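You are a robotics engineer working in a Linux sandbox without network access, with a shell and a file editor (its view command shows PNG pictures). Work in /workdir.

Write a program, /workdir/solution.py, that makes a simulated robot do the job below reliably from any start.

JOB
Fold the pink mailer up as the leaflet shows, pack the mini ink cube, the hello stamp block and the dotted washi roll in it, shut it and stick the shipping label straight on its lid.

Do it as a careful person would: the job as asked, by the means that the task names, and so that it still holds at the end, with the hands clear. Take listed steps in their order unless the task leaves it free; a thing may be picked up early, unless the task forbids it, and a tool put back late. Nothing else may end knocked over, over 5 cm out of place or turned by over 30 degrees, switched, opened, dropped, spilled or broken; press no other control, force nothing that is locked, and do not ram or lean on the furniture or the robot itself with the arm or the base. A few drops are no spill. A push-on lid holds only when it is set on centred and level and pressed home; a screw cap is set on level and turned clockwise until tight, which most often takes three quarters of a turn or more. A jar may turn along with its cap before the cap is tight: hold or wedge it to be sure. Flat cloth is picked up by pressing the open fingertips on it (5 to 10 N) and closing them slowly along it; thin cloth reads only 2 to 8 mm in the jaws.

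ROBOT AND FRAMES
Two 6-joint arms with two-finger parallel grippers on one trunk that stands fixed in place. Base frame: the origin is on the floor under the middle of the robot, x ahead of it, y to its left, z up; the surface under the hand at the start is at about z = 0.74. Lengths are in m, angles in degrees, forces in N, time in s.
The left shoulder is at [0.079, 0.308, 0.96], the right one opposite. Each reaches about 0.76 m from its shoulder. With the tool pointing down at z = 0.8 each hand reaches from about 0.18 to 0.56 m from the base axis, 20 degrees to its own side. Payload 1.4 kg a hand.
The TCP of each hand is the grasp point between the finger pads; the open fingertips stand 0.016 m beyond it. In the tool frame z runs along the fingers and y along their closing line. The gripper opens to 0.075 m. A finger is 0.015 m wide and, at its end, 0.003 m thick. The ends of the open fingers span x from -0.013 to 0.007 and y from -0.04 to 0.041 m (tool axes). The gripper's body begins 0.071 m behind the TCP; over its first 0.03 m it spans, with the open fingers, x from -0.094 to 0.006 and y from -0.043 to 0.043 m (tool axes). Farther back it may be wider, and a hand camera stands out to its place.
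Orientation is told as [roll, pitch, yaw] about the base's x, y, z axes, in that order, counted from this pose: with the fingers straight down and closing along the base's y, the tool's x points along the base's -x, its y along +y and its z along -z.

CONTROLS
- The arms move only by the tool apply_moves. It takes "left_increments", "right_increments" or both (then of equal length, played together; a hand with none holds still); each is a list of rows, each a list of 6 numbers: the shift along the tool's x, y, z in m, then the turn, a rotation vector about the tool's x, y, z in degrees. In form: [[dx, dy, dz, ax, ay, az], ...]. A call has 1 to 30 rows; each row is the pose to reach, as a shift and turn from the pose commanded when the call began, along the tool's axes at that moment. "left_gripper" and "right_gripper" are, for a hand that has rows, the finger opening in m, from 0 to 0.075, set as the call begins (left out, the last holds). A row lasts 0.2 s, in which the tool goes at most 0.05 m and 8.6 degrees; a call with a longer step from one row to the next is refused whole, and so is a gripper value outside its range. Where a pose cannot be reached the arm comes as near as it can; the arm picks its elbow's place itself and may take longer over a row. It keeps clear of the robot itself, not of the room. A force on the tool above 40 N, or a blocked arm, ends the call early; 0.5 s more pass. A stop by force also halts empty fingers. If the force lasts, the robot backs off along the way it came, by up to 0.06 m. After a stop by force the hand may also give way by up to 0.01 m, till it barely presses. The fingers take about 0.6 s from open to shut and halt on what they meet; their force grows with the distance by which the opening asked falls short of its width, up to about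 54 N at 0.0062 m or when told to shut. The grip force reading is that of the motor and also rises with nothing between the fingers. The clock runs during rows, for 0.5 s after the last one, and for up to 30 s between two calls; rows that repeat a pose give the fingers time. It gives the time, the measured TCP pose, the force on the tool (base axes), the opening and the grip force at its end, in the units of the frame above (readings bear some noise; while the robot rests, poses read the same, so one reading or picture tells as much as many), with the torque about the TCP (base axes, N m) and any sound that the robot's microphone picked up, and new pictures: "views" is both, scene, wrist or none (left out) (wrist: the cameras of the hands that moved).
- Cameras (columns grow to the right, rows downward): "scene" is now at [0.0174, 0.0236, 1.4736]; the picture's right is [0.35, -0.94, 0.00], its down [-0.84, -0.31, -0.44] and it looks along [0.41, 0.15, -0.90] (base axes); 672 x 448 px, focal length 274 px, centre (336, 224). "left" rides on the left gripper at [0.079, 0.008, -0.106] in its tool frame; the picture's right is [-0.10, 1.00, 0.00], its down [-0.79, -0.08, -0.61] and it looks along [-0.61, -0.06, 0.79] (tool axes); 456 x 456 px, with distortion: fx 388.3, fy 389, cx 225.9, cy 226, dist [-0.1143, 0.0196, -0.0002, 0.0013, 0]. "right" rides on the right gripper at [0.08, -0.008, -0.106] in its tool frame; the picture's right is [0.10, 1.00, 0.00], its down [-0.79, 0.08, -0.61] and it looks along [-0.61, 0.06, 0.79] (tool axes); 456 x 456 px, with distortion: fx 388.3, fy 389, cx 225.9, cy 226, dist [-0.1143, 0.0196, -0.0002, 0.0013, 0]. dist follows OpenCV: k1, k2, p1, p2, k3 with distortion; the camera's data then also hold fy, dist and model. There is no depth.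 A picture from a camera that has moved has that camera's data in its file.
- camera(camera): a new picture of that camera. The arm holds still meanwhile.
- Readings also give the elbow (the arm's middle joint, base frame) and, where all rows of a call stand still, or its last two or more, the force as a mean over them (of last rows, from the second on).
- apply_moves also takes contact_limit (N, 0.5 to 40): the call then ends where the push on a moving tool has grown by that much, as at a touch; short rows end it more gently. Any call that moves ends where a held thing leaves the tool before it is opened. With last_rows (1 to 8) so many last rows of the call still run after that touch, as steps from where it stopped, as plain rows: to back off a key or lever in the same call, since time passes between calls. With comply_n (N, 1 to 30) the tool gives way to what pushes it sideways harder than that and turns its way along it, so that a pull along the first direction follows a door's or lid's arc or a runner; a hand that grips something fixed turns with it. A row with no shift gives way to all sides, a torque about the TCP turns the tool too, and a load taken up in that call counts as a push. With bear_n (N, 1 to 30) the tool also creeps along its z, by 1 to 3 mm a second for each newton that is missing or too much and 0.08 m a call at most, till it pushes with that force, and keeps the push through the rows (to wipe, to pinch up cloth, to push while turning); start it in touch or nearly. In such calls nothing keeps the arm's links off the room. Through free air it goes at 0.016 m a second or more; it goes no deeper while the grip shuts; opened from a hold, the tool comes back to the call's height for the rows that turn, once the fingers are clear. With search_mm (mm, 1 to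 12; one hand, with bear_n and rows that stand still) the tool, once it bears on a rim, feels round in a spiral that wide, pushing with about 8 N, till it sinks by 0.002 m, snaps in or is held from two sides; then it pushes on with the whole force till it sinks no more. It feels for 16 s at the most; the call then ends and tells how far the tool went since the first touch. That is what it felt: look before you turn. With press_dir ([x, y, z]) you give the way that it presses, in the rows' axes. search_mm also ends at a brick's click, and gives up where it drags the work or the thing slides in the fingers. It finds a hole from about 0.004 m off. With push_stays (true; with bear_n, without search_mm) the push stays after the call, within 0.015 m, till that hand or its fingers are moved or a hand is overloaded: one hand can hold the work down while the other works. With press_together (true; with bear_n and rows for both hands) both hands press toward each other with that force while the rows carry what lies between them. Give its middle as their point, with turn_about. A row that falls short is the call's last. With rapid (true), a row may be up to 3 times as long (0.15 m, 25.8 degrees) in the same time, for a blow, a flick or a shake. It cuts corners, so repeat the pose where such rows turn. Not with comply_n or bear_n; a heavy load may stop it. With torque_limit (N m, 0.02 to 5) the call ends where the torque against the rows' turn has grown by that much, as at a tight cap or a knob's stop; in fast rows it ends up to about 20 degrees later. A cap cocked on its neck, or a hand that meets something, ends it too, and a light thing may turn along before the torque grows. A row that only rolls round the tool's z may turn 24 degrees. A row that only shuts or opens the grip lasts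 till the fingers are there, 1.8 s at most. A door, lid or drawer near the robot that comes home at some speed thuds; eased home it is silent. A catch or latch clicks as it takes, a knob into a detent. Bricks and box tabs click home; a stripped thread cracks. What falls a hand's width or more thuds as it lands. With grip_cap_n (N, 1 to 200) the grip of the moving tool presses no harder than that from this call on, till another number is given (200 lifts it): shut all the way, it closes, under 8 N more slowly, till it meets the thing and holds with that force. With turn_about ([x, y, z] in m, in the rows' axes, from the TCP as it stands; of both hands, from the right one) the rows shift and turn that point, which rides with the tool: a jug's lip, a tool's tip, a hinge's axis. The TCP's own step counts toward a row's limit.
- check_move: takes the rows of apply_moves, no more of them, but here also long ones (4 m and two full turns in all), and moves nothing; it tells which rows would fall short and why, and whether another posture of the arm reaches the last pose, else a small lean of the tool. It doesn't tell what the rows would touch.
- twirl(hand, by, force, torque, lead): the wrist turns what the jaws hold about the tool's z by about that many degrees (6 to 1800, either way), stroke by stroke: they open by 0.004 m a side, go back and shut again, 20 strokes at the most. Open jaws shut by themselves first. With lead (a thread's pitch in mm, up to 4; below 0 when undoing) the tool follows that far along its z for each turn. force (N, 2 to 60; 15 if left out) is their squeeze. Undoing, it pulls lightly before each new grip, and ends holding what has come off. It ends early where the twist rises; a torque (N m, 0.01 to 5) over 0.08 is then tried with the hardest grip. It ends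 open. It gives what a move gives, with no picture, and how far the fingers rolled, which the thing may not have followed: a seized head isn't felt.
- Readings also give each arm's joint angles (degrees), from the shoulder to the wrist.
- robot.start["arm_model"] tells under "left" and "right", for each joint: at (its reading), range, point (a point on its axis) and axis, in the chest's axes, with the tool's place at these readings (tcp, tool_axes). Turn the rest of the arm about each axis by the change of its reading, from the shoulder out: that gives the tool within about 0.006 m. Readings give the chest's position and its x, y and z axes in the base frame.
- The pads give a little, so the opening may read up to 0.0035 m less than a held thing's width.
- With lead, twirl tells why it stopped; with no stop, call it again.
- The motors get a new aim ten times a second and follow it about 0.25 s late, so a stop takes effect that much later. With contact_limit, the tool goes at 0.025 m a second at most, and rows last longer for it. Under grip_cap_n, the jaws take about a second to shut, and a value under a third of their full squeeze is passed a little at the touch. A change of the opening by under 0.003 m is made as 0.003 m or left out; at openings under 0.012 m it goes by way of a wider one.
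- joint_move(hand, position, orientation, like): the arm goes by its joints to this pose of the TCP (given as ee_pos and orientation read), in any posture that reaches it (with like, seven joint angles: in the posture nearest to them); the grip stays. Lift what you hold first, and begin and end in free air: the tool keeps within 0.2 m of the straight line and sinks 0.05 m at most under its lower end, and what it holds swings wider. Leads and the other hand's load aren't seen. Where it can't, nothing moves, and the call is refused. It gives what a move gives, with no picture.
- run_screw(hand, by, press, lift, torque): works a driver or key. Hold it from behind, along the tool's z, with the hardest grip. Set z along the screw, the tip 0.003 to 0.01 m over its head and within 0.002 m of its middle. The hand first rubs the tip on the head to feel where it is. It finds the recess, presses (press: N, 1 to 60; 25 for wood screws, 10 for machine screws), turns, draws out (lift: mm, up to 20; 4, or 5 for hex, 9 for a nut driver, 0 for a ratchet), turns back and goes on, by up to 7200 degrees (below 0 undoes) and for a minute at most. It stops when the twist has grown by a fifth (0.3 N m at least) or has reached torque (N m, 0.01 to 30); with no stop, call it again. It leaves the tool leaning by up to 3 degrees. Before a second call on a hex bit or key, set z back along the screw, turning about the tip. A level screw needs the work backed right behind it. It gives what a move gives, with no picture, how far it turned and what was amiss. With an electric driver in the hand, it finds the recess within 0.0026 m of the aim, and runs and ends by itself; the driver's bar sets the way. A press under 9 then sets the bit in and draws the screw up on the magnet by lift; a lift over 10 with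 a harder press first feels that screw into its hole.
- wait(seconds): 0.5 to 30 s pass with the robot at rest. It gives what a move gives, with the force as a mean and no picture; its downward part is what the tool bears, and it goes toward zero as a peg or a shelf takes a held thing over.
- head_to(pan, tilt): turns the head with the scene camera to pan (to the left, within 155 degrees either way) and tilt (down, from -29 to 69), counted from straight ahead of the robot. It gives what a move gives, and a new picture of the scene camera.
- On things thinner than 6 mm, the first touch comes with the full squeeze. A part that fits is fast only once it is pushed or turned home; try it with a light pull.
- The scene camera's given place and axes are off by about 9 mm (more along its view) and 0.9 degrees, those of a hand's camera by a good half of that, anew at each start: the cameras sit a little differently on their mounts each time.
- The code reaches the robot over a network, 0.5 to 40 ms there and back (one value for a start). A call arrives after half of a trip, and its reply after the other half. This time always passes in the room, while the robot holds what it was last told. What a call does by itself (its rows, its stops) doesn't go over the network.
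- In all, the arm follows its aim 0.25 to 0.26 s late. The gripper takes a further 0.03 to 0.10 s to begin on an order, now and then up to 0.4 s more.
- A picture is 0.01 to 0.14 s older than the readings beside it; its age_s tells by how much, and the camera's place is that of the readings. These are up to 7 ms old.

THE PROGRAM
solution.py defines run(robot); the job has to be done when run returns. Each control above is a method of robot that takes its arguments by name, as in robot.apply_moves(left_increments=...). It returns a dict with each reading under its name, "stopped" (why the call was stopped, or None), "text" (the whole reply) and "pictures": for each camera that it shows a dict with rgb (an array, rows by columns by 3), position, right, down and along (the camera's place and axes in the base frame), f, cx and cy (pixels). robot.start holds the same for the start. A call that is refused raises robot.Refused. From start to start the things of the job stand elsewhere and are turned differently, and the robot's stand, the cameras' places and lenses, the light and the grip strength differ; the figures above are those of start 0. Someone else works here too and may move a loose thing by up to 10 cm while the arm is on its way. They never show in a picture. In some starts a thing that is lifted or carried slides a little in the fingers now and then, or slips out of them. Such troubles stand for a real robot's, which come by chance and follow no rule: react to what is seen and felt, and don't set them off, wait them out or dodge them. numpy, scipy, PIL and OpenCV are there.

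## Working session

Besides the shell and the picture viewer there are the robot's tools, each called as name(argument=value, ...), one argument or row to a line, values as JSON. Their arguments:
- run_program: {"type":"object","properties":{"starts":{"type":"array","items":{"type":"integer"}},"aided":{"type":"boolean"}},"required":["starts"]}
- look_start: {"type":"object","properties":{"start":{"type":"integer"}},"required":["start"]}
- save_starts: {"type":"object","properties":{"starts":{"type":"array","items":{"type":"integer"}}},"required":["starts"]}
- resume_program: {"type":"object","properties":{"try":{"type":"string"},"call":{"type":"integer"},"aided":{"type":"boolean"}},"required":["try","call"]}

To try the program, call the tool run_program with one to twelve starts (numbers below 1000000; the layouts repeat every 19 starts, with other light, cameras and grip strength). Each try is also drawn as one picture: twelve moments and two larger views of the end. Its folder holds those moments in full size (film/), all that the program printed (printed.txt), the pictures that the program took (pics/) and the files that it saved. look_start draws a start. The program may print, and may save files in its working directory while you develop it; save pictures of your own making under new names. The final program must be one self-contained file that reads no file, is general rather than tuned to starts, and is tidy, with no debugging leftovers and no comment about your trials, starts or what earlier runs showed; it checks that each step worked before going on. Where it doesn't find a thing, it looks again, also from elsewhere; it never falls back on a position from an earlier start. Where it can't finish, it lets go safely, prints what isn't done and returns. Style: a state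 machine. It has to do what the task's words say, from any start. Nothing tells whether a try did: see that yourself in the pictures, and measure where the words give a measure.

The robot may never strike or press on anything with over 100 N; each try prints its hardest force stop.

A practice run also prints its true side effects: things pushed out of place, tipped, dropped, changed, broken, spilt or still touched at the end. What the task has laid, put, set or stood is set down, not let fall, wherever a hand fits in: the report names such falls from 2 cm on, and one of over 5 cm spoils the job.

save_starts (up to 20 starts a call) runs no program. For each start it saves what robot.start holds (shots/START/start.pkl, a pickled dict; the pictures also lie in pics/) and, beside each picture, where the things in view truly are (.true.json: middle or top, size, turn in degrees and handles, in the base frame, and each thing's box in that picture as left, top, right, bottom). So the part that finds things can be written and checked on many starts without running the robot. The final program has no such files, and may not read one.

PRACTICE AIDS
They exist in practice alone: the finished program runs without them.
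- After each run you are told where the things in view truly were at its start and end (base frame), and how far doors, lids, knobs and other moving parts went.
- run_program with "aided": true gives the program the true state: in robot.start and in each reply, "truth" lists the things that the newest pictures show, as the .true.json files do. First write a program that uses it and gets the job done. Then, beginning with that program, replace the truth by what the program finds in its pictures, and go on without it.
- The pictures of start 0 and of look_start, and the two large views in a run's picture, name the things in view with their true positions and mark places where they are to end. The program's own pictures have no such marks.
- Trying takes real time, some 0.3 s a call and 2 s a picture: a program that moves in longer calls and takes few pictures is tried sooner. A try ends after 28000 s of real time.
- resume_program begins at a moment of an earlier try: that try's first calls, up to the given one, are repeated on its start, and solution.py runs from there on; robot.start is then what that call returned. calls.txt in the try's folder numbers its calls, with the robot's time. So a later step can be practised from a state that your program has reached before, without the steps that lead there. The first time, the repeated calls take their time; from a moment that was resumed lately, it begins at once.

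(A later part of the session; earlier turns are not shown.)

```bash
cd /workdir && cat src/30_vision.py src/40_tracker.py
```

```text
# ---------------------------------------------------------------------------------------------
# The robot's own shape, as convex lumps

CAMERA_MOUNT = {
    "left": frame((78.92, 7.38, -121.79), turn((-28.412, -31.349, 91.751))),
    "right": frame((80.97, -7.25, -122.88), turn((-30.532, -27.698, 81.105))),
}
FINGER_LUMPS = (  # x, z and thickness
    ((6, 0, 1.8), (-6, 0, 1.8), (7, -25, 6), (-30, -25, 7)),
    ((7, -25, 6), (-30, -25, 7), (8, -62, 21), (-55, -50, 18), (8, -80, 21), (-55, -80, 24)),
    ((-55, -50, 18), (-55, -80, 24), (-92, -66, 29), (-92, -80, 29)),
)
BASE_PLATE = ((-75, 152), (-425, 425), (85, 146))


def block(xs, ys, zs):
    return np.array([(x, y, z) for x in xs for y in ys for z in zs], float)


def drum(a, b, radius):
    u = unit(cross(b - a, vec(0.37, 0.59, 0.71)))
    angles = np.arange(0, 360, 36)
    ring = radius * (np.outer(cos(angles), u) + np.outer(sin(angles), cross(unit(b - a), u)))
    return np.vstack([a + ring, b + ring])


def hand_lumps(hand, pose, gap):
    eye = CAMERA_MOUNT[hand][:3, 3] + (2, 0, -8)
    lumps = [[(x, s * (gap / 2 + y), z) for x, z, thick in lump for y in (0, thick)]
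             for lump in FINGER_LUMPS for s in (1, -1)]
    lumps += [block((-94, 8), (-gap / 2 - 29, gap / 2 + 29), (-74, -88)), block((-94, 8), (-44, 44), (-76, -102)),
              drum(vec(-44, 0, -100), vec(-44, 0, -215), 31), block((-92, -70), (-16, 16), (-100, -122)),
              eye + block((-15, 15), (-12, 12), (-15, 15)), drum(eye, vec(-20, 0, -130), 5)]
    return [place(pose, lump) for lump in lumps]


def arm_lumps(hand, chain, gap):
    p = chain.points
    outward = SIDE[hand] * chain.axes[4]
    knuckle = p[2] + 60 * turn(-(90 - FOREARM_BEND) * chain.axes[2]) @ chain.ways[2]
    return hand_lumps(hand, chain.pose, gap) + [
        drum(p[4] + 30 * outward, p[4] + 102 * outward, 33), drum(p[3] + 10 * outward, p[4] + 10 * outward, 42),
        drum(p[3] - 45 * chain.axes[3], p[3] + 45 * chain.axes[3], 36), drum(knuckle, p[3], 40),
        np.vstack([drum(point - 52 * chain.axes[2], point + 52 * chain.axes[2], 42) for point in (p[2], knuckle)]),
        drum(p[1], p[2], 48)]


# ---------------------------------------------------------------------------------------------
# Pictures

class View:
    """One picture, its lens, and the robot's state when it was taken."""

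    def __init__(self, name, picture, joints, swings, gaps):
        self.name, self.rgb = name, np.asarray(picture["rgb"])
        self.joints, self.swings, self.gaps = joints, swings, gaps
        self.focal = vec(picture["f"], picture.get("fy", picture["f"]))
        self.centre = vec(picture["cx"], picture["cy"])
        self.dist = np.asarray(picture.get("dist", np.zeros(5)), float)
        self.given = frame(to_world(picture["position"]), np.array([picture[k] for k in ("right", "down", "along")]).T)
        self.pose = self.given

    def project(self, points):
        """Pixels of world points; those behind or far beside the camera land well outside the picture."""
        local = (np.asarray(points, float) - self.pose[:3, 3]) @ self.pose[:3, :3]
        flat = local[..., :2] / np.maximum(local[..., 2:], 1.0)
        k1, k2, p1, p2, _ = self.dist
        r2 = np.minimum((flat ** 2).sum(axis=-1, keepdims=True), 2.0)
        skew = 2 * np.clip(flat @ vec(p2, p1), -0.01, 0.01)[..., None]
        return self.centre + self.focal * (flat * (1 + k1 * r2 + k2 * r2 ** 2 + skew) + r2 * vec(p2, p1))

    def rays(self, pixels):
        flat = ((np.asarray(pixels, float) - self.centre) / self.focal).reshape(-1, 1, 2)
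        flat = cv2.undistortPoints(flat, np.eye(3), self.dist)[:, 0]
        return np.c_[flat, np.ones(len(flat))] @ self.pose[:3, :3].T

    def on_level(self, pixels, height):
        rays, eye = self.rays(pixels), self.pose[:3, 3]
        return eye + rays * ((height - eye[2]) / np.minimum(rays[:, 2:], -1e-3))

    def inside(self, pixels, margin=0):
        return ((pixels >= margin) & (pixels < vec(*self.rgb.shape[1::-1]) - 1 - margin)).all(axis=-1)

    def colours(self, blur):
        return cv2.GaussianBlur(self.rgb.astype(np.float32), (0, 0), blur)

    def mask_of(self, lumps, grow):
        mask = np.zeros(self.rgb.shape[:2], np.uint8)
        for lump in lumps:
            ahead = (lump - self.pose[:3, 3]) @ self.pose[:3, 2] > 15
            if ahead.sum() >= 3:
                cv2.fillConvexPoly(mask, cv2.convexHull(self.project(lump[ahead]).round().astype(np.int32)), 1)
        return cv2.dilate(mask, np.ones((2 * grow + 1, 2 * grow + 1), np.uint8))


def sample(image, pixels, order=1):
    return map_coordinates(image, [pixels[..., 1], pixels[..., 0]], order=order, mode="nearest")


def redness(colours):
    """Above zero on the pink card, near zero on grey things, below zero on the green mat."""
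    return (colours[..., 0] - colours[..., 1]) / (colours[..., 0] + colours[..., 1] + 20)


def find_fingertips(views):
    """Pixels of the two open fingertips' corners, from pictures with differing backgrounds."""
    view = views[0]
    bright = np.percentile([v.colours(0.6).max(axis=2) for v in views], 85, axis=0)
    to_camera = view.pose @ inverse(CAMERA_MOUNT[view.name])
    across, along = np.meshgrid(np.arange(20, 60, 0.1), np.arange(-22, 18, 0.1))
    pixels = []
    for s in (1, -1):
        grid = view.project(place(to_camera, np.stack([np.full_like(across, 6), s * across, along], axis=-1)))
        patch = sample(bright, grid)
        level = (np.percentile(patch[:60], 8) + np.percentile(patch[100:], 60)) / 2
        _, labels = cv2.connectedComponents((patch < level).astype(np.uint8))
        if not labels[0].any():
            return None
        finger = labels == np.bincount(labels[0][labels[0] > 0]).argmax()
        end = np.flatnonzero(finger.sum(axis=1) > 4).max()
        if not 35 < end < len(patch) - 5 or finger[end - 30].sum() > 75:
            return None
        pixels.append(grid[end, np.flatnonzero(finger[end - 30]).max() - 15])
    return np.array(pixels)


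# ---------------------------------------------------------------------------------------------
# One estimate of the arms' errors, the cameras' mounts and the mailer's pose and folds

ARM_AT = {"left": 0, "right": 29}  # 17 kinematic errors, 6 of the camera's mount, 6 of momentary slack
SCENE_AT, BOX_AT, CREASE_AT = 58, 64, 70
ARM_SPREAD = [6, 5, 4, 0.4, 0.5, 0.5, 0.4, 0.4, 0.5, 2, 2, 2.5] + [0.55] * 5 + [5] * 3 + [0.4] * 3
SLACK = vec(0.06, 0.05, 0.03, 0.08, 0.05, 0.05)
FINGERTIP_CORNERS = np.array([(6, 39.0, -1.1), (6, -39.0, -1.1)])


class Edges:
    """Points on the mailer's rim with the places where one picture shows them."""

    def __init__(self, view, panel, local, normal, target, found):
        self.view, self.expected = view, panel
        self.panel, self.local, self.normal, self.target = panel[found], local[found], normal[found], target[found]
        self.miss = np.zeros(found.sum())


class Tracker:
    NAMES = list(PANELS)
    MOVED_BY = np.array([[crease in lineage(name) for crease in CREASES] for name in PANELS])

    def __init__(self):
        spread = (ARM_SPREAD + list(SLACK)) * 2 + [6, 6, 10, 0.8, 0.8, 0.8] + [0.01] * (6 + len(CREASES))
        self.state = np.zeros(len(spread))
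        self.cover = np.diag(np.square(spread))
        for at in ARM_AT.values():
            self.state[at + 4] = -1.0
        self.edges = []

    # -- what is known

    @property
    def box(self):
        x = self.state[BOX_AT:BOX_AT + 6]
        return frame(x[:3], turn((x[3], x[4], 0)) @ turn(x[5] * EZ))

    @property
    def angles(self):
        return dict(zip(CREASES, self.state[CREASE_AT:]))

    def panels(self):
        return folded(self.box, self.angles)

    def errors(self, hand):
        return self.state[ARM_AT[hand]:ARM_AT[hand] + 17]

    def chain(self, hand, view):
        slack = self.state[ARM_AT[hand] + 23:ARM_AT[hand] + 29]
        return true_chain(hand, view.joints[hand] + slack, self.errors(hand), view.swings[hand])

    def aim(self, view):
        """Gives the view its true pose; returns the camera's motion per unit of each unknown."""
        spin, slide = np.zeros((2, len(self.state), 3))

        def turns(index, axes, points):
            spin[index:index + len(axes)] = np.radians(axes)
            slide[index:index + len(axes)] = np.cross(points, np.radians(axes))

        if view.name == "scene":
            at, mount = SCENE_AT, view.given
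        else:
            at, chain = ARM_AT[view.name], self.chain(view.name, view)
            slide[at:at + 3], slide[at + 12:at + 17] = np.eye(3), chain.ways
            turns(at + 3, np.eye(3), chain.points[0])
            turns(at + 6, chain.axes, chain.points)
            turns(at + 23, chain.axes, chain.points)
            at, mount = at + 17, chain.pose @ CAMERA_MOUNT[view.name]
        view.pose = mount @ frame(self.state[at:at + 3], turn(self.state[at + 3:at + 6]))
        slide[at:at + 3] = mount[:3, :3].T
        turns(at + 3, mount[:3, :3].T, view.pose[:3, 3])
        return spin, slide

    def robot_mask(self, view):
        lumps = [lump for hand in HANDS for lump in arm_lumps(hand, self.chain(hand, view), view.gaps[hand])]
        return view.mask_of(lumps + [block(*BASE_PLATE)], 2 if view.name == "scene" else 5)

    # -- what may have changed

    def reset(self, index, value, spread):
        self.state[index] = value
        self.cover[index, :] = self.cover[:, index] = 0
        self.cover[index, index] = np.square(spread)

    def put_box(self, x, y, yaw, shift, twist):
        self.reset(BOX_AT + np.arange(6), (x, y, 0, 0, 0, yaw), (shift, shift, 0.01, 0.01, 0.01, twist))

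    def loosen(self, shift, twist):
        index = BOX_AT + np.array([0, 1, 5])
        self.cover[index, index] += np.square([shift, shift, twist])

    def expect(self, crease, angle=None, spread=10.0):
        index = CREASE_AT + CREASES.index(crease)
        self.reset(index, self.state[index] if angle is None else angle, spread)

    # -- what the pictures add

    def find_edges(self, view, images, reach):
        """Searches across each visible piece of rim for the step from card to what lies behind it."""
        red, tint, hidden = images
        poses, eye = self.panels(), view.pose[:3, 3]
        parts = []
        for number, (name, pose) in enumerate(poses.items()):
            rim = RIMS[name]
            face = CARD if place(inverse(pose), eye)[2] > 0 else 0.0
            local = np.c_[rim[:, :2], np.full(len(rim), face)]
            points = place(pose, local)
            parts.append((np.full(len(rim), number), local, points, rim[:, 2:] @ pose[:3, :2].T,
                          np.tile(pose[:3, 2], (len(rim), 1))))
        panel, local, points, outward, facing = (np.concatenate(part) for part in zip(*parts))
        pixels = view.project(points)
        along = unit(view.project(points + np.cross(facing, outward)) - pixels)
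        normal = np.c_[along[:, 1], -along[:, 0]]
        normal *= np.sign(((view.project(points + outward) - pixels) * normal).sum(axis=1))[:, None]
        square = np.abs((unit(points - eye) * facing).sum(axis=1))
        keep = np.flatnonzero(view.inside(pixels, 5) & (square > 0.1) & (sample(hidden, pixels, 0) == 0))
        if len(keep):
            beside = eye + view.rays(pixels[keep] + 3 * normal[keep])
            keep = keep[np.isinf(first_hit(poses, eye, beside))]
        panel, local, pixels, normal = panel[keep], local[keep], pixels[keep], normal[keep]

        steps = np.arange(-reach - 4, reach + 4.1, 0.5)
        line = pixels[:, None] + steps[None, :, None] * normal[:, None]
        light, colour, blocked = sample(red, line), sample(tint, line), sample(hidden, line, 0)
        drop = (light[:, 6:-10] - light[:, 10:-6]) / (light[:, :-16] + 20)
        plausible = (colour[:, :-16] > 0.05) & (colour[:, 16:] < -0.08) & (blocked[:, 8:-8] == 0)
        score = drop * plausible * np.exp(-0.5 * (steps[8:-8] / reach) ** 2)
        score[:, [0, -1]] = 0
        rows, best = np.arange(len(score)), np.clip(score.argmax(axis=1), 1, score.shape[1] - 2)
        before, peak, after = (drop[rows, best + k] for k in (-1, 0, 1))
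        offset = steps[8:-8][best] + 0.25 * np.clip((before - after) / np.minimum(before - 2 * peak + after, -1e-5), -2, 2)
        return Edges(view, panel, local, normal, pixels + offset[:, None] * normal, score[rows, best] > 0.08)

    def rows_for(self, view, points, normal, target):
        """Misses along the normals in pixels, and their slopes for motions of the camera and of the points."""
        spin, slide = self.aim(view)
        pixels = view.project(points)
        slope = np.stack([((view.project(points + 0.1 * e) - pixels) * normal).sum(axis=1) / 0.1 for e in np.eye(3)], 1)
        moment = np.cross(points, slope)
        return ((target - pixels) * normal).sum(axis=1), -(slope @ slide.T + moment @ spin.T), slope, moment

    def edge_rows(self, edges):
        poses = self.panels()
        stack = np.array(list(poses.values()))[edges.panel]
        points = np.einsum("nij,nj->ni", stack[:, :3, :3], edges.local) + stack[:, :3, 3]
        edges.miss, rows, slope, moment = self.rows_for(edges.view, points, edges.normal, edges.target)
        axes = np.radians([EX, EY, EZ] + [poses[name][:3, :3] @ PANELS[name].axis for name in CREASES])
        pivots = [self.box[:3, 3]] * 3 + [place(poses[name], PANELS[name].pivot) for name in CREASES]
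        rows[:, BOX_AT:BOX_AT + 3] = slope
        rows[:, BOX_AT + 3:] = moment @ axes.T + slope @ np.cross(pivots, axes).T
        rows[:, CREASE_AT:] *= self.MOVED_BY[edges.panel]
        return rows

    def update(self, views, reaches=(20, 12, 7, 4, 3)):
        """Fits all unknowns to the pictures, searching ever nearer to where the edges are expected."""
        for at in ARM_AT.values():
            self.reset(at + 23 + np.arange(6), 0, SLACK)
        before, firmness = self.state.copy(), np.linalg.inv(self.cover)
        images = [(view.colours(0.7)[..., 0], redness(view.colours(1.0))) for view in views]
        for reach in reaches:
            self.edges = []
            for view, image in zip(views, images):
                self.aim(view)
                span = max(3, reach // 3) if view.name == "scene" else reach
                self.edges.append(self.find_edges(view, (*image, self.robot_mask(view)), span))
            for _ in range(3):
                weight, pull = firmness.copy(), firmness @ (before - self.state)
                for edges in self.edges:
                    if len(edges.miss):
                        rows = self.edge_rows(edges)
                        noise = max(0.6, reach / (15 if edges.view.name == "scene" else 5))
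                        trust = 1 / (8 * (noise ** 2 + edges.miss ** 2))
                        weight += rows.T @ (rows * trust[:, None])
                        pull += rows.T @ (trust * edges.miss)
                self.state += np.linalg.solve(weight, pull)
        self.cover = np.linalg.inv(weight)
        for view in views:
            self.aim(view)

    def fit_fingertips(self, view, pixels):
        """Ties a hand's camera to its fingers."""
        before, firmness = self.state.copy(), np.linalg.inv(self.cover)
        at = ARM_AT[view.name] + 17
        for _ in range(3):
            points = np.repeat(place(self.chain(view.name, view).pose, FINGERTIP_CORNERS), 2, axis=0)
            miss, rows, _, _ = self.rows_for(view, points, np.tile(np.eye(2), (2, 1)), np.repeat(pixels, 2, axis=0))
            rows[:, :at] = rows[:, at + 6:] = 0
            weight = firmness + rows.T @ rows / 0.6 ** 2
            self.state += np.linalg.solve(weight, firmness @ (before - self.state) + rows.T @ miss / 0.6 ** 2)
        self.cover = np.linalg.inv(weight)

    def agreement(self, *names):
        """Share and number of the expected rim points that the last pictures showed in their place."""
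        numbers = [self.NAMES.index(name) for name in names or self.NAMES]
        expected = sum(np.isin(edges.expected, numbers).sum() for edges in self.edges)
        shown = sum((np.isin(edges.panel, numbers) & (np.abs(edges.miss) < 1.5)).sum() for edges in self.edges)
        return shown / max(expected, 1), shown
```

```bash
cd /workdir && cat src/50_motion.py src/60_job.py dev/harness.py dev/build.py dev/e1.py dev/e2.py
```

```text
# ---------------------------------------------------------------------------------------------
# Moving the arms

JOINT_DRAG = vec(0.28, 0.68, 0.54, 0.36, 0.48, 0.38)  # degrees by which friction holds a joint back
JOINT_SPRING = vec(80, 80, 80, 10, 10, 10)  # N m per radian
ROW_TIME = 0.2


class Arm:
    """What one arm has been told."""

    def __init__(self, hand, reply):
        self.goal = read_joints(reply, hand)
        self.command = read_pose(reply, hand)
        self.heading = np.zeros(6)
        self.trim = np.zeros(6)
        self.push = np.zeros(3)
        self.in_step = False


class Body:
    """Moves the fingertips along true paths, allowing for the arms' errors, friction and give."""

    def __init__(self, robot, tracker):
        self.robot, self.tracker, self.reply = robot, tracker, robot.start
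        self.arms = {hand: Arm(hand, self.reply) for hand in HANDS}
        self.sounds = []

    # -- readings

    def note(self, reply):
        self.reply = reply
        self.sounds += [str(value) for key, value in reply.items() if "sound" in key or "heard" in key]

    def chain(self, hand, q):
        return true_chain(hand, q, self.tracker.errors(hand), self.arms[hand].heading[0])

    def pose(self, hand):
        """Where the hand is."""
        return self.chain(hand, read_joints(self.reply, hand)).pose

    def goal(self, hand):
        """Where the hand was last sent."""
        return true_chain(hand, self.arms[hand].goal, self.tracker.errors(hand)).pose

    def gap(self, hand):
        return 1000 * self.reply[hand + "_finger_gap"]

    def view(self, name):
        picture = self.robot.camera(camera=name)["pictures"][name]
        view = View(name, picture, {hand: read_joints(self.reply, hand) for hand in HANDS},
                    {hand: self.arms[hand].heading[0] for hand in HANDS}, {hand: self.gap(hand) for hand in HANDS})
        self.tracker.aim(view)
        return view

    def joints_for(self, hand, pose):
        """The joint readings at which the hand truly has a pose, and their room to the limits."""
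        asked, errors = pose, self.tracker.errors(hand)
        for _ in range(3):
            q, room = solve_arm(hand, asked)
            asked = Chain(hand, q).pose @ inverse(true_chain(hand, q, errors).pose) @ pose
        return solve_arm(hand, asked)

    # -- commands

    def command_for(self, hand, q, push):
        """The pose to ask for, so that the joints come to q and the fingertips exert push."""
        arm = self.arms[hand]
        heading = np.clip(arm.heading + (q - arm.goal) / 0.06, -1, 1)
        arm.trim *= (1 - np.abs(heading - arm.heading) / 2) * np.exp(-np.abs(q - arm.goal) / 3)
        arm.goal, arm.heading, arm.push = q, heading, push
        give = np.degrees(Chain(hand, q).levers(Chain(hand, q).pose[:3, 3]) @ push / 1000 / JOINT_SPRING)
        lead = JOINT_DRAG * heading + arm.trim + give
        lead[0] += JOINT_PLAY[0] * heading[0]
        return Chain(hand, q + lead).pose

    def send(self, commands, grips=None, **options):
        """Plays lists of commanded poses, one a row."""
        to_tcp = frame(-TIP_BEYOND_TCP * EZ)
        for first in range(0, len(next(iter(commands.values()))), 30):
            arguments = dict(options)
            for hand, poses in commands.items():
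                back = inverse(self.arms[hand].command @ to_tcp)
                steps = [back @ pose @ to_tcp for pose in poses[first:first + 30]]
                arguments[hand + "_increments"] = [[*(step[:3, 3] / 1000).tolist(), *rotvec_of(step[:3, :3]).tolist()]
                                                   for step in steps]
                if first == 0 and hand in (grips or {}):
                    arguments[hand + "_gripper"] = float(np.clip(grips[hand], 0, OPEN)) / 1000
            try:
                self.note(self.robot.apply_moves(**arguments))
                problem = self.reply["stopped"] or next((key for key in self.reply if "out of reach" in key), None)
            except self.robot.Refused as refusal:
                problem = refusal
            if problem:
                for hand in commands:
                    self.arms[hand] = Arm(hand, self.reply)
                raise Trouble(f"a move was cut short ({problem}: {self.reply.get(problem, '')})")
            for hand, poses in commands.items():
                self.arms[hand].command = poses[:first + 30][-1]

    def play(self, joint_paths, pushes=None, grips=None, **options):
        """Plays joint paths together; a hand's push changes evenly to its new value."""
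        count = max(len(path) for path in joint_paths.values())
        commands = {}
        for hand, path in joint_paths.items():
            path = list(path) + [path[-1]] * (count - len(path))
            push = np.asarray((pushes or {}).get(hand, np.zeros(3)), float)
            if push.ndim == 1:
                old = self.arms[hand].push
                push = [old + (push - old) * min(1.0, (k + 1) / min(count, 2)) for k in range(count)]
            commands[hand] = [self.command_for(hand, q, push[min(k, len(push) - 1)]) for k, q in enumerate(path)]
        self.send(commands, grips, **options)

    def follow(self, paths, speed=60.0, pushes=None, grips=None, **options):
        """Leads the hands straight through their lists of poses, in step with each other."""
        legs = max(len(path) for path in paths.values())
        stops = {hand: [self.goal(hand)] + list(path) + [path[-1]] * (legs - len(path)) for hand, path in paths.items()}
        joint_paths = {hand: [] for hand in paths}
        for leg in range(legs):
            spans = np.array([apart(poses[leg], poses[leg + 1]) for poses in stops.values()])
            count = max(1, int(np.ceil((spans / (speed * ROW_TIME, min(6.0, speed / 8))).max() - 0.05)))
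            for hand, poses in stops.items():
                for k in range(count):
                    q, room = self.joints_for(hand, blend(poses[leg], poses[leg + 1], (k + 1) / count))
                    if room < 1:
                        raise Trouble(f"the {hand} hand cannot reach {poses[leg + 1][:3, 3].round()}")
                    joint_paths[hand].append(q)
        self.play(joint_paths, pushes, grips, **options)

    def move(self, hand, *poses, speed=60.0, push=(0, 0, 0), gap=None, **options):
        self.follow({hand: poses}, speed, {hand: push}, None if gap is None else {hand: gap}, **options)

    def grip(self, hand, gap, **options):
        """Sets the fingers' opening and waits for them."""
        self.send({hand: [self.arms[hand].command] * 2}, {hand: gap}, **options)

    def settle(self, *hands, within=0.7, tries=3):
        """Trims the command until the free hands are where they were sent."""
        for _ in range(tries):
            astray = [hand for hand in hands if apart(self.pose(hand), self.goal(hand))[0] > within]
            for hand in astray:
                arm = self.arms[hand]
                miss = arm.goal - read_joints(self.reply, hand)
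                miss[0] += JOINT_PLAY[0] * arm.heading[0]
                turned_back = (miss * arm.heading < 0) & (np.abs(miss) > 0.08)
                arm.trim = np.where(turned_back, 0, arm.trim + miss)
                arm.heading = np.where(turned_back, np.sign(miss), arm.heading)
            if astray:
                self.play({hand: [self.arms[hand].goal] for hand in astray})

    def get_in_step(self, hand):
        """Makes the commanded pose known again by naming it outright. Needs free air."""
        pose = read_pose(self.reply, hand)
        position = (place(pose, -TIP_BEYOND_TCP * EZ) + MAT_HEIGHT * EZ) / 1000
        try:
            self.note(self.robot.joint_move(hand=hand, position=position.tolist(), like=self.reply[hand + "_joint angles"],
                                            orientation=list(self.reply[hand + "_orientation"])))
        except self.robot.Refused:
            return
        self.arms[hand] = Arm(hand, self.reply)
        self.arms[hand].command, self.arms[hand].in_step = pose, True

    def swing(self, targets, grips=None, speed=130.0):
        """Takes free hands to poses by turning their joints evenly."""
        ends, count = {}, 1
        for hand, pose in targets.items():
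            if not self.arms[hand].in_step:
                self.get_in_step(hand)
            ends[hand], room = self.joints_for(hand, pose)
            if room < 1:
                raise Trouble(f"the {hand} hand cannot reach {pose[:3, 3].round()}")
            poses = [Chain(hand, q).pose for q in np.linspace(self.arms[hand].goal, ends[hand], 9)]
            spans = np.array([apart(a, b) for a, b in zip(poses, poses[1:])])
            count = max(count, int(np.ceil(8 * (spans / (speed * ROW_TIME, 6.5)).max())))
        shares = np.r_[np.arange(1, count), count - 0.4, count - 0.1, count] / count
        self.play({hand: self.arms[hand].goal + np.outer(shares, q - self.arms[hand].goal) for hand, q in ends.items()},
                  grips=grips)


def stance(tip, camera_side, lean=0.0, towards=0.0):
    """A hand pose: fingers down, camera to one compass side, the wrist then leant towards another."""
    rotation = turn(lean * vec(-sin(towards), cos(towards), 0)) @ turn((camera_side + 180) * EZ) @ DOWN
    return frame(tip, rotation)


PARKED = {hand: stance((290, 400 * SIDE[hand], 190), 180) for hand in HANDS}


class Job:
    def __init__(self, robot):
        self.robot, self.tracker = robot, Tracker()
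        self.body = Body(robot, self.tracker)

    def look(self, *names, **options):
        views = [self.body.view(name) for name in names]
        self.tracker.update(views, **options)
        return views

    def calibrate(self):
        for hand, s in SIDE.items():
            views = []
            for x, y, z, side, lean, towards in ((-20, 110, 110, 180, 0, 0), (10, 70, 60, 100, 10, 90), (20, 110, 50, 60, 30, 130),
                                                 (-30, 60, 40, 150, 30, 130), (-50, 110, 45, 200, 35, 90), (0, 120, 45, 235, 5, 90),
                                                 (-50, 100, 30, 170, 0, 0)):
                self.body.swing({hand: self.tracker.box @ stance((x, s * y, z), s * side, lean, s * towards)})
                views.append(self.body.view(hand))
                if len(views) == 3:
                    self.tracker.fit_fingertips(views[0], find_fingertips(views))
                    self.tracker.update(views, (40, 25, 12, 7, 4, 3))
            self.tracker.update(views[3:])
            self.body.swing({hand: PARKED[hand]})



# ================= practice harness (not part of the final program) =================
import pickle, base64, zlib, time, traceback, copy, sys
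np.set_printoptions(precision=1, suppress=True, linewidth=200)
SHORT={'front wall':'front','back wall':'back','lid':'lid','tuck flap':'flap'}
for _s in HANDS: SHORT.update({_s+' outer wall':_s+' outer',_s+' wall top':_s+' top',_s+' inner wall':_s+' inner',_s+' front ear':_s+' front ear',_s+' back ear':_s+' back ear',_s+' lid wing':_s+' wing'})
def abbr(n): return n if ' ' not in n else ''.join(w[0] for w in n.split())
LOGF=[]
def log(*a):
    if not LOGF: LOGF.append(open('log.txt','w'))
    print(*a,file=LOGF[0],flush=True)
def plain(o):
    if isinstance(o,dict): return {k:plain(v) for k,v in o.items()}
    if isinstance(o,(list,tuple)): return type(o)(plain(v) for v in o)
    if type(o).__name__ in globals() and hasattr(o,'__dict__'): return {'__cls__':type(o).__name__,**{k:plain(v) for k,v in o.__dict__.items() if k not in('robot','edges','reply','views') and not(k=='tracker' and isinstance(o,Body))}}
    return o
def unplain(o):
    if isinstance(o,dict):
        d={k:unplain(v) for k,v in o.items() if k!='__cls__'}
        if '__cls__' not in o: return d
        x=object.__new__(globals()[o['__cls__']]); x.__dict__.update(d); return x
    if isinstance(o,(list,tuple)): return type(o)(unplain(v) for v in o)
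    return o
class Spy:
    def __init__(s,robot,n=0): s._r=robot; s.n=n; s.start=robot.start; s.Refused=robot.Refused; s.truth=robot.start.get('truth'); s.t=0
    def __getattr__(s,name):
        def call(**kw):
            s.n+=1; o=getattr(s._r,name)(**kw); s.truth=o.get('truth'); s.t=o.get('time',s.t)
            odd={k:v for k,v in o.items() if not any(w in k for w in('left_','right_','joints allow','chest','head pan','text','time','pictures','truth','taken')) and v}
            if odd: log('  call',s.n,name,odd)
            return o
        return call
G={}
def truth_now():
    T={t['name']:t for t in G['spy'].truth or []}
    return T,{SHORT[n[12:]]:t['now'] for n,t in T.items() if n[12:] in SHORT}
def overlay(tr,view,edges=None):
    im=view.rgb[...,::-1].copy(); k=1
    if view.name=='scene':
        k=3; c=view.project(tr.box[:3,3]+[30,0,20]).astype(int); o=np.clip(c-76,0,[672-152,448-152]); im=cv2.resize(im[o[1]:o[1]+152,o[0]:o[0]+152],None,fx=3,fy=3,interpolation=cv2.INTER_CUBIC)
    else: o=np.zeros(2)
    f=lambda p:tuple(np.round(((p-o+.5)*k-.5)*8).astype(int).clip(-30000,30000).tolist())
    poses=tr.panels(); eye=view.pose[:3,3]; hid=tr.robot_mask(view)
    for n,P in poses.items():
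        pts=place(P,np.c_[RIMS[n][:,:2],np.full(len(RIMS[n]),CARD/2)]); px=view.project(pts); ok=view.inside(px)&(first_hit(poses,eye,pts,n)>.99)&(sample(hid,px,0)==0)
        for p in px[ok]: cv2.circle(im,f(p),5,(255,60,0),-1,cv2.LINE_AA,3)
    if edges is not None:
        for p,m in zip(edges.target,edges.miss): cv2.circle(im,f(p),6,(0,255,255) if abs(m)<1.5 else (0,0,255),-1,cv2.LINE_AA,3)
    return im if view.name=='scene' else im[::-1,::-1].copy()
_update=Tracker.update
def spy_update(self,views,*a,**k):
    pre=copy.deepcopy(plain(self)); r=_update(self,views,*a,**k)
    if 'spy' not in G: return r
    n=G['spy'].n; T,A=truth_now(); sd=np.sqrt(np.diag(self.cover))
    pickle.dump(dict(tr=pre,post=plain(self),views=plain(views),a=a,k=k,truth=G['spy'].truth),open(f'u{n:04d}.pkl','wb'))
    for e in self.edges: cv2.imwrite(f'o{n:04d}{e.view.name[0]}.jpg',overlay(self,e.view,e),[1,88])
    m=T.get('pink mailer')
    log(f'[{n}] look',''.join(v.name[0] for v in views),'box',self.state[BOX_AT+np.array([0,1,5])],(f"T{m['centre']} {m['yaw']+90} t{m['tilt']}" if m else ''),'agr %.2f/%d'%self.agreement(),
        ' '.join(f"{abbr(c)}={v:.0f}"+(f"~{s:.0f}" if s>1.5 else '')+(f"({A[c]:.0f})" if c in A else '') for (c,v),s in zip(self.angles.items(),sd[CREASE_AT:]) if abs(v)>.5 or abs(A.get(c,0))>.5))
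    return r
Tracker.update=spy_update
def checkpoint(job,name):
    n=G['spy'].n; pickle.dump((n,plain(job)),open(f'c{n:04d}.pkl','wb')); log(f'== checkpoint {n} {name} t={G["spy"].t}')
def restore(robot):
    if RESUME is None: G['spy']=Spy(robot); return Job(G['spy'])
    n,d=pickle.loads(zlib.decompress(base64.b85decode(RESUME))); G['spy']=Spy(robot,n); old=unplain(d)
    if 'left_ee_pos' not in robot.start: G['spy'].start=G['spy'].wait(seconds=.5)
    job=Job(G['spy']); job.tracker.__dict__.update(old.tracker.__dict__); job.body.__dict__.update(old.body.__dict__)
    job.__dict__.update({k:v for k,v in old.__dict__.items() if k not in('tracker','body')})
    return job
def st(job,tag='',hands=HANDS):
    b=job.body; B=inverse(job.tracker.box); T,A=truth_now(); m=T.get('pink mailer')
    log(f'[{G["spy"].n}] {tag}',' '.join(f"{h[0]}{(B@b.pose(h))[:3,3]} e{B[:3,:3]@(b.pose(h)-b.goal(h))[:3,3]} g{b.gap(h):.1f}" for h in hands),(f"T{m['centre']} {m['yaw']+90} t{m['tilt']}" if m else ''),' '.join(f'{abbr(c)}:{A[c]:.0f}' for c in CREASES if abs(A.get(c,0))>.5))
#!/usr/bin/env python3
"""build.py EXPERIMENT.py [checkpoint.pkl] -> solution.py with harness;  build.py final -> clean solution.py"""
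import sys,glob,base64,zlib
src=''.join(open(f).read() for f in sorted(glob.glob('/workdir/src/*.py')))
if sys.argv[1]!='final':
    src+=open('/workdir/dev/harness.py').read()
    open('/workdir/dev/lib.py','w').write(src)
    if sys.argv[1]=='lib': sys.exit()
    src+='\nRESUME=%r\n'%(base64.b85encode(zlib.compress(open(sys.argv[2],'rb').read())) if len(sys.argv)>2 else None)+open(sys.argv[1]).read()
compile(src,'solution.py','exec'); open('/workdir/solution.py','w').write(src.rstrip()+'\n')
def run(robot):
    j=restore(robot); b=j.body; tr=j.tracker
    m=truth_now()[0]['pink mailer']; tr.put_box(m['centre'][0]*1000,m['centre'][1]*1000,m['yaw']+90,1,1)
    b.swing(PARKED); b.note(j.robot.head_to(pan=0,tilt=64)); j.look('scene',reaches=(30,20,9,4))
    j.calibrate(); j.look('scene'); checkpoint(j,'calibrated'); B=tr.box
    b.swing({'right':B@stance((0,-40,40),-150,15,-90),'left':B@stance((-72,140,40),180,30,90)},grips={'left':0,'right':0}); st(j,'swung')
    b.follow({'right':[B@stance((0,-40,10),-150,15,-90)],'left':[B@stance((-72,140,10),180,30,90)]},speed=40); st(j,'down')
    b.settle(*HANDS); st(j,'settled')
    for f in (0,3,6,12,6):
        b.move('right',B@stance((0,-40,2),-150,15,-90),speed=20,push=(0,0,-f)); st(j,f'push{f}',['right']); log(b.reply['right_wrist_force'])
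    for z in (4,2,0,-2):
        b.move('left',B@stance((-72,140,z),180,30,90),speed=20); st(j,f'z{z}',['left']); log(b.reply['left_wrist_force'])
    b.move('left',B@stance((-72,131,1),180,30,90),speed=20,push=(0,0,-1)); st(j,'slide',['left'])
    b.move('left',B@stance((-72,124,1),180,30,90),speed=20,push=(0,-2,-1)); st(j,'slide',['left']); j.look('left')
    def arc(a,r): return B@stance((-72,80+r*cos(a),1+r*sin(a)),180,30,90)
    for a,r in((10,44),(25,42),(45,36),(70,32),(95,32)):
        b.move('left',arc(a,r),speed=25,push=(0,-2*(a<30),0)); st(j,f'arc{a}',['left'])
    tr.expect('left front ear',95,20); j.look('left','scene')
    b.move('left',arc(20,45)); st(j,'released',['left']); tr.expect('left front ear',truth_now()[1].get('left front ear',60),20); j.look('left','scene','right')
    b.note(j.robot.wait(seconds=10)); st(j,'10s',['left'])
def sync(j,*names):
    for n,a in truth_now()[1].items(): j.tracker.expect(n,a,1)
    j.tracker.loosen(2,1); j.look(*names)
def run(robot):
    j=restore(robot); b=j.body; tr=j.tracker; B=tr.box
    b.swing({'right':B@stance((0,-40,40),-150,15,-90),'left':B@stance((-72,140,40),180)},grips={'left':0,'right':60})
    b.move('right',B@stance((20,-30,20),-180,10,0),B@stance((20,-30,3),-180,10,0),speed=40); b.move('right',B@stance((20,-30,1),-180,10,0),push=(0,0,-12))
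    j.look('left','scene')
    P=lambda y,z,l=0:B@stance((-72,y,z),180,l,90)
    b.move('left',P(136,0),speed=40); b.move('left',P(128,-.5),speed=20,push=(0,-1,-1)); b.move('left',P(127,-.5),push=(0,-4,-1))
    for a,f in((10,4),(20,3),(30,2),(45,1),(60,.5)):
        b.move('left',P(81+47*cos(a),47*sin(a)-1-a/10),speed=20,push=(0,-f*cos(a),-f*sin(a)*.5)); st(j,f'a{a}',['left'])
    b.move('left',P(135,30)); st(j,'off',[])
    def back(): 
        b.move('left',P(135,max(25,b.goal('left')[2,3])),P(135,4)); st(j,'off',[])
    for a in(90,110,130,150):
        b.move('left',P(135,4)); b.move('left',P(125,6,10),P(110,22,20),*[P(82+36*cos(t),36*sin(t)+1,20) for t in range(50,a+1,20)],speed=50); st(j,f'a{a}',['left']); 
        if a==90: sync(j,'left','scene','right')
        b.move('left',*[P(82+36*cos(t),36*sin(t)+1,20) for t in range(a,49,-20)]); back()
        if a==90: b.note(j.robot.wait(seconds=10)); st(j,'10s',[]); sync(j,'left','scene','right')
    b.note(j.robot.wait(seconds=20)); st(j,'20s',[]); checkpoint(j,'ear')
    P=lambda y,z,l=0:B@stance((22,y,z),180,l,90)
    b.move('left',B@stance((-72,150,30),180),P(204,30),P(204,0),speed=60); b.move('left',P(195,-.5),speed=20,push=(0,-1,-1)); b.move('left',P(194,-.5),push=(0,-3,-1)); sync(j,'left','scene')
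    for a,f in((5,3),(10,2),(20,1),(30,.5)):
        b.move('left',P(84+111*cos(a),111*sin(a)-1),speed=20,push=(0,-f*cos(a),-f*sin(a)*.5)); st(j,f'a{a}',['left'])
    sync(j,'left','scene','right')
```

View /workdir/start0/pics/000_scene.png

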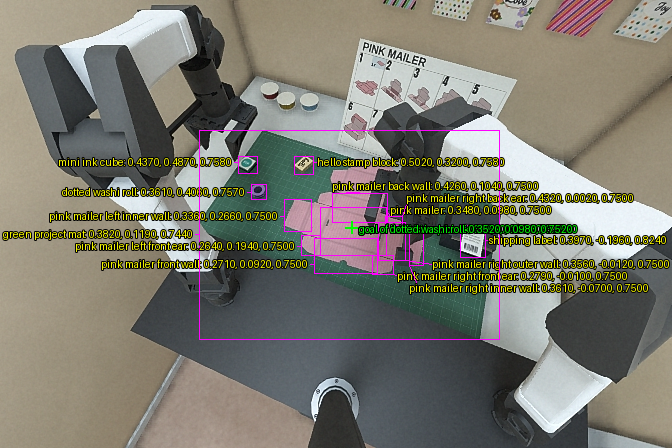

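```bash
cd /workdir && ls runs runs/010_start1 tmp shots/1 shots/1/pics 2>/dev/null | head -150; cat runs/010_start1/log.txt | cut -c1-220 | head -60; python3 -c "
import json
d=json.load(open('shots/1/pics/000_scene.true.json'))
print(type(d))
for t in (d if isinstance(d,list) else d.get('things',d)): print(json.dumps(t)[:420])
" | head -50
```

```text
runs:
002_start1
003_start0
004_start0
005_start0
006_start1
006_start2
006_start9
007_start1
008_start1
009_start1
010_start1

runs/010_start1:
c0074.pkl
calls.txt
film
film.png
log.txt
o0041l.jpg
o0041s.jpg
o0055l.jpg
o0055r.jpg
o0055s.jpg
o0061l.jpg
o0061r.jpg
o0061s.jpg
o0079l.jpg
o0079s.jpg
o0086l.jpg
o0086r.jpg
o0086s.jpg
pics
printed.txt
solution.py
u0041.pkl
u0055.pkl
u0061.pkl
u0079.pkl
u0086.pkl

shots/1:
pics
start.pkl

shots/1/pics:
000_left.json
000_left.png
000_left.true.json
000_right.json
000_right.png
000_right.true.json
000_scene.json
000_scene.png
000_scene.true.json

tmp:
all0.png
all1.png
cal.pkl
flat.py
m.png
t.py
t2.py
t3.py
t4.py
tips.py
[41] look ls box [352.    1.1   0.3] T[0.352, 0.001, 0.75] 1.0 t0 agr 0.90/291 
[45] a10 l[-73.5 126.4   4.3] e[-1.5 -0.9 -1.8] g0.0 T[0.352, 0.001, 0.75] 1.0 t0 lfe:6
[46] a20 l[-73.4 125.5  11.5] e[-1.4  0.4 -1.6] g0.0 T[0.352, 0.001, 0.75] 1.0 t0 lfe:14
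[47] a30 l[-72.  116.5  20. ] e[-0.  -5.2  0.5] g0.0 T[0.352, 0.001, 0.75] 1.0 t0 lfe:2
[48] a45 l[-71.9 109.8  27.4] e[ 0.1 -4.4 -0.3] g0.0 T[0.352, 0.001, 0.75] 1.0 t0 lfe:2
[49] a60 l[-72.6 101.5  33.7] e[-0.5 -3.  -0. ] g0.0 T[0.352, 0.001, 0.75] 1.0 t0 lfe:2
[50] off  T[0.352, 0.001, 0.75] 1.0 t0 lfe:2
[52] a90 l[-72.3  82.2  35.9] e[-0.3  0.2 -1.1] g0.0 T[0.352, 0.001, 0.75] 1.0 t0 lfe:2
[55] look lsr box [351.9   1.2   0.4] T[0.352, 0.001, 0.75] 1.0 t0 agr 0.91/327 lfe=2(2)
[57] off  T[0.352, 0.001, 0.75] 1.0 t0 lfe:2
[58] 10s  T[0.352, 0.001, 0.75] 1.0 t0 lfe:2
[61] look lsr box [352.1   1.1   0.3] T[0.352, 0.001, 0.75] 1.0 t0 agr 0.89/252 lfe=2(2)
[63] a110 l[-72.8  70.1  33.4] e[-0.7  0.5 -1.4] g0.0 T[0.352, 0.001, 0.75] 1.0 t0 lfe:2
[65] off  T[0.352, 0.001, 0.75] 1.0 t0 lfe:2
[67] a130 l[-72.9  58.9  28.7] e[-0.8  0.1  0.1] g0.0 T[0.352, 0.001, 0.75] 1.0 t0 lfe:2
[69] off  T[0.352, 0.001, 0.75] 1.0 t0 lfe:2
[71] a150 l[-73.3  52.2  17.5] e[-1.2  1.4 -1.5] g0.0 T[0.352, 0.001, 0.75] 1.0 t0 lfe:2
[73] off  T[0.352, 0.001, 0.75] 1.0 t0 lfe:2
[74] 20s  T[0.352, 0.001, 0.75] 1.0 t0 lfe:2
== checkpoint 74 ear t=138.7
[79] look ls box [352.3   0.4   0.4] T[0.352, 0.001, 0.75] 1.0 t0 agr 0.91/355 lfe=2
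[80] a5 l[ 21.1 194.5   8. ] e[-0.8 -0.8 -0.7] g0.0 T[0.352, 0.001, 0.75] 1.0 t0 lo:3 lt:2 li:2
[81] a10 l[ 19.9 190.8  16.3] e[-2.1 -3.2 -2. ] g0.0 T[0.352, 0.001, 0.75] 1.0 t0 lt:1 li:1
[82] a20 l[ 22.3 184.7  36. ] e[ 0.4 -4.2 -1. ] g0.0 T[0.352, 0.001, 0.75] 1.0 t0 lt:1 li:1
[83] a30 l[ 21.  178.2  53.4] e[-0.9 -2.6 -1.1] g0.0 T[0.352, 0.001, 0.75] 1.0 t0 lt:1 li:1
[86] look lsr box [352.4   1.3   0.3] T[0.352, 0.001, 0.75] 1.0 t0 agr 0.89/375 lt=1(1) li=1(1) lfe=2
<class 'dict'>
{"name": "pink mailer", "centre": [0.352, 0.001, 0.75], "size": [0.166, 0.103, 0.003], "yaw": -89.0, "tilt": 0, "foot_top_z": [0.749, 0.752], "box": [314, 238, 380, 280]}
{"name": "mini ink cube", "centre": [0.571, 0.204, 0.758], "size": [0.042, 0.042, 0.018], "yaw": 100.0, "tilt": 0, "foot_top_z": [0.749, 0.767], "box": [280, 176, 295, 191]}
{"name": "pink mailer inside", "top": [0.356, 0.001, 0.752], "size": [0.122, 0.076], "yaw": -89.0}
{"name": "hello stamp block", "centre": [0.514, 0.273, 0.758], "size": [0.052, 0.034, 0.019], "yaw": 81.0, "tilt": 0, "foot_top_z": [0.749, 0.768], "box": [250, 189, 271, 205]}
{"name": "dotted washi roll", "centre": [0.395, 0.386, 0.757], "size": [0.042, 0.04, 0.017], "yaw": 137.0, "tilt": 0, "foot_top_z": [0.749, 0.766], "box": [201, 220, 219, 236]}
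{"name": "shipping label", "centre": [0.446, -0.313, 0.824], "size": [0.05, 0.075, 0.0], "yaw": -89.0, "tilt": 0, "foot_top_z": [0.824, 0.825], "box": [463, 212, 487, 239]}
{"name": "pink mailer right front ear", "centre": [0.277, -0.102, 0.75], "handles": [[0.281, -0.119, 0.75]], "moves": "turns", "axis": [-1.0, -0.01, 0.0], "pivot": [0.274, -0.08, 0.75], "now": -0.0, "shut_open": [90.0, 0.0], "box": [377, 280, 396, 299]}
{"name": "pink mailer front wall", "centre": [0.274, 0.0, 0.75], "moves": "turns", "axis": [-0.01, 1.0, 0.0], "pivot": [0.301, 0.001, 0.75], "now": 0.0, "shut_open": [90.0, 0.0], "box": [312, 273, 378, 300]}
{"name": "pink mailer right outer wall", "centre": [0.353, -0.109, 0.75], "moves": "turns", "axis": [-1.0, -0.01, 0.0], "pivot": [0.353, -0.082, 0.75], "now": 0.0, "shut_open": [90.0, 0.0], "box": [379, 243, 397, 281]}
{"name": "pink mailer right wall top", "centre": [0.354, -0.139, 0.75], "moves": "turns", "axis": [-1.0, -0.01, 0.0], "pivot": [0.354, -0.135, 0.75], "now": -0.0, "shut_open": [90.0, 0.0]}
{"name": "pink mailer right inner wall", "centre": [0.354, -0.168, 0.75], "handles": [[0.354, -0.186, 0.75]], "moves": "turns", "axis": [-1.0, -0.01, 0.0], "pivot": [0.354, -0.142, 0.75], "now": -0.0, "shut_open": [90.0, 0.0], "box": [403, 246, 423, 281]}
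{"name": "pink mailer right back ear", "centre": [0.43, -0.1, 0.75], "handles": [[0.426, -0.117, 0.75]], "moves": "turns", "axis": [-1.0, -0.01, 0.0], "pivot": [0.432, -0.078, 0.75], "now": 0.0, "shut_open": [90.0, 0.0], "box": [378, 238, 393, 244]}
{"name": "pink mailer left front ear", "centre": [0.274, 0.102, 0.75], "handles": [[0.278, 0.12, 0.75]], "moves": "turns", "axis": [1.0, 0.01, 0.0], "pivot": [0.272, 0.08, 0.75], "now": -0.0, "shut_open": [90.0, 0.0], "box": [295, 273, 315, 292]}
{"name": "pink mailer back wall", "centre": [0.43, 0.002, 0.75], "moves": "turns", "axis": [0.01, -1.0, 0.0], "pivot": [0.403, 0.002, 0.75], "now": -0.0, "shut_open": [90.0, 0.0], "box": [320, 221, 379, 243]}
{"name": "green project mat", "centre": [0.427, 0.002, 0.744], "size": [0.8, 0.42, 0.009], "yaw": -89.0, "tilt": 0, "foot_top_z": [0.74, 0.749], "box": [183, 165, 511, 326]}
{"name": "pink mailer left inner wall", "centre": [0.35, 0.17, 0.75], "handles": [[0.35, 0.188, 0.75]], "moves": "turns", "axis": [1.0, 0.01, 0.0], "pivot": [0.35, 0.144, 0.75], "now": -0.0, "shut_open": [90.0, 0.0], "box": [272, 236, 297, 270]}
```

```bash
cd /workdir && python3 -c "
import json
d=json.load(open('shots/1/pics/000_scene.true.json'))
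for t in d['things'][16:]: print(json.dumps(t)[:420])
print([k for k in d])
"; cat dev/mont.py; ls runs/002_start1/pics runs/003_start0/pics runs/004_start0/pics runs/005_start0/pics | grep png | tr '\n' ' '
```

```text
['time_s', 'things']
#!/usr/bin/env python3
# usage: mont.py cols scale file[:x0,y0,x1,y1] ...   (wrist pictures are turned upright)
import sys,cv2,numpy as np,os
cols=int(sys.argv[1]); sc=float(sys.argv[2]); ims=[]
for a in sys.argv[3:]:
    f,_,c=a.partition(':'); im=cv2.imread(f)
    if f.endswith('_left.png') or f.endswith('_right.png'): im=im[::-1,::-1]
    if c: x0,y0,x1,y1=map(int,c.split(',')); im=im[y0:y1,x0:x1]
    im=cv2.resize(im,None,fx=sc,fy=sc,interpolation=cv2.INTER_CUBIC if sc>1 else cv2.INTER_AREA)
    cv2.putText(im,os.path.basename(f)[:-4],(2,12),0,.45,(0,255,255),1); ims.append(im)
H=max(i.shape[0] for i in ims); W=max(i.shape[1] for i in ims)
rows=-(-len(ims)//cols); g=np.zeros((rows*H,cols*W,3),np.uint8)
for k,i in enumerate(ims): g[k//cols*H:k//cols*H+i.shape[0],k%cols*W:k%cols*W+i.shape[1]]=i
cv2.imwrite('/workdir/tmp/m.png',g); print(g.shape)
000_left.png 000_right.png 000_scene.png 000_left.png 000_right.png 000_scene.png 001_left.png 001_right.png 001_scene.png 002_scene.png 003_right.png 004_right.png 006_right.png 008_right.png 009_left.png 009_right.png 009_scene.png 010_left.png 010_right.png 010_scene.png 012_left.png 000_left.png 000_right.png 000_scene.png 001_left.png 001_right.png 002_right.png 003_right.png 004_right.png 005_right.png 007_right.png 009_left.png 009_right.png 009_scene.png 010_left.png 010_right.png 010_scene.png 011_left.png 011_right.png 011_scene.png 012_left.png 012_right.png 012_scene.png 013_left.png 013_right.png 013_scene.png 014_left.png 014_right.png 014_scene.png 015_left.png 015_right.png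 015_scene.png 016_left.png 016_right.png 016_scene.png 017_left.png 017_right.png 017_scene.png 018_left.png 018_right.png 018_scene.png 019_left.png 019_right.png 019_scene.png 000_left.png 000_right.png 000_scene.png 001_left.png 001_right.png 002_right.png 003_right.png 004_right.png 006_right.png 007_right.png 008_right.png 009_right.png 011_right.png 012_left.png 012_right.png 014_left.png 014_right.png 015_left.png 015_right.png 016_left.png 016_right.png 018_left.png 018_right.png 020_left.png 020_right.png 021_left.png 021_right.png 022_left.png 022_right.png 024_left.png 024_right.png 025_left.png 025_right.png 027_left.png 027_right.png 
```

View /workdir/runs/010_start1/film.png

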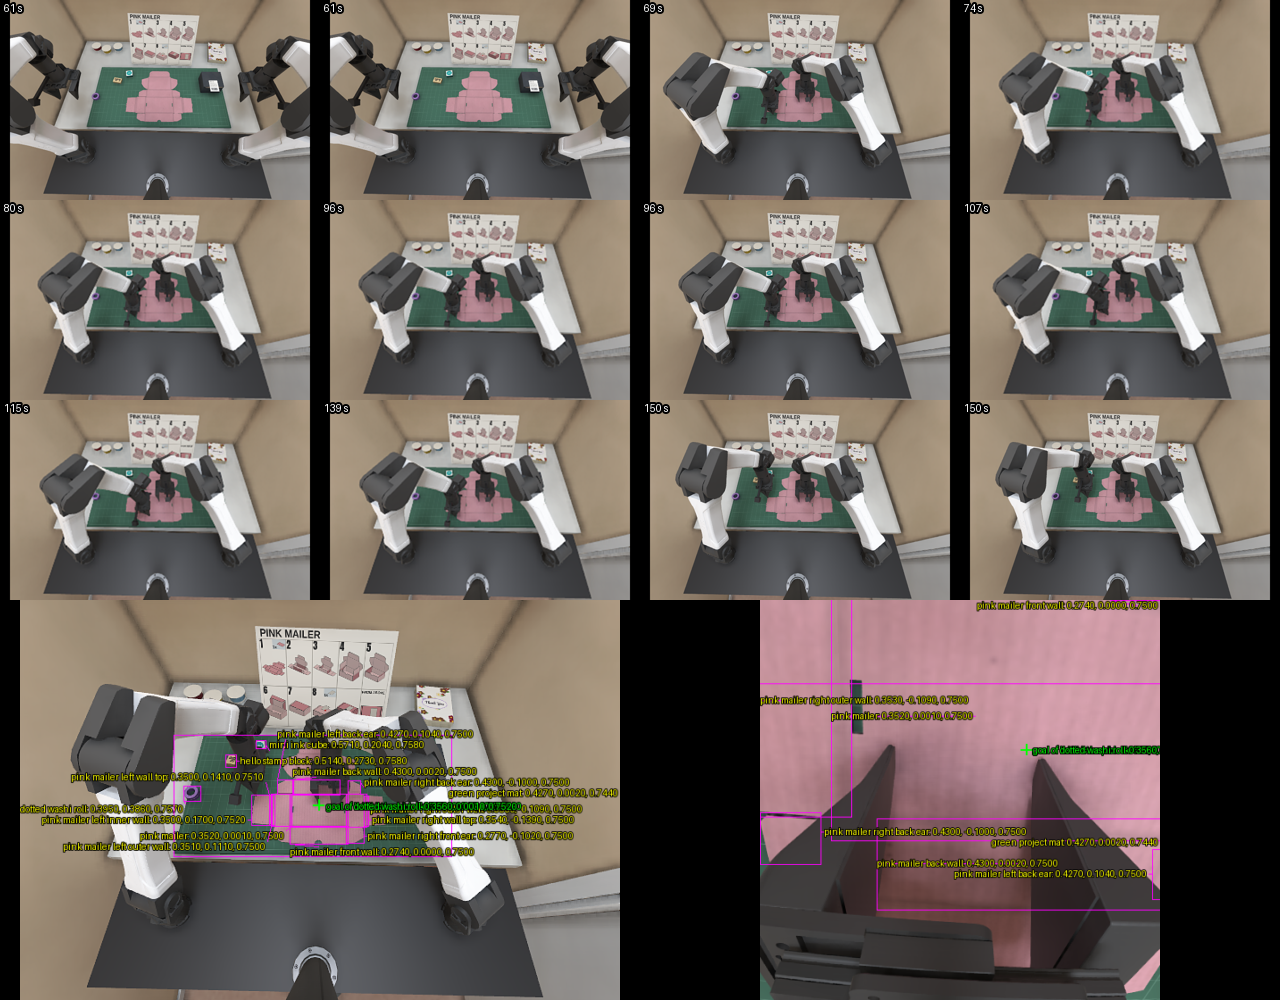

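```bash
cd /workdir && dev/mont.py 3 1 runs/004_start0/pics/002_right.png runs/004_start0/pics/003_right.png runs/004_start0/pics/004_right.png runs/004_start0/pics/005_right.png runs/004_start0/pics/007_right.png runs/003_start0/pics/004_right.png; python3 - <<E
import pickle
d=pickle.load(open('runs/010_start1/u0041.pkl','rb'))
import json
for t in d['truth']: 
    if 'lid' in t['name'] or 'flap' in t['name']: print(json.dumps(t))
E
```

```text
(912, 1368, 3)
```

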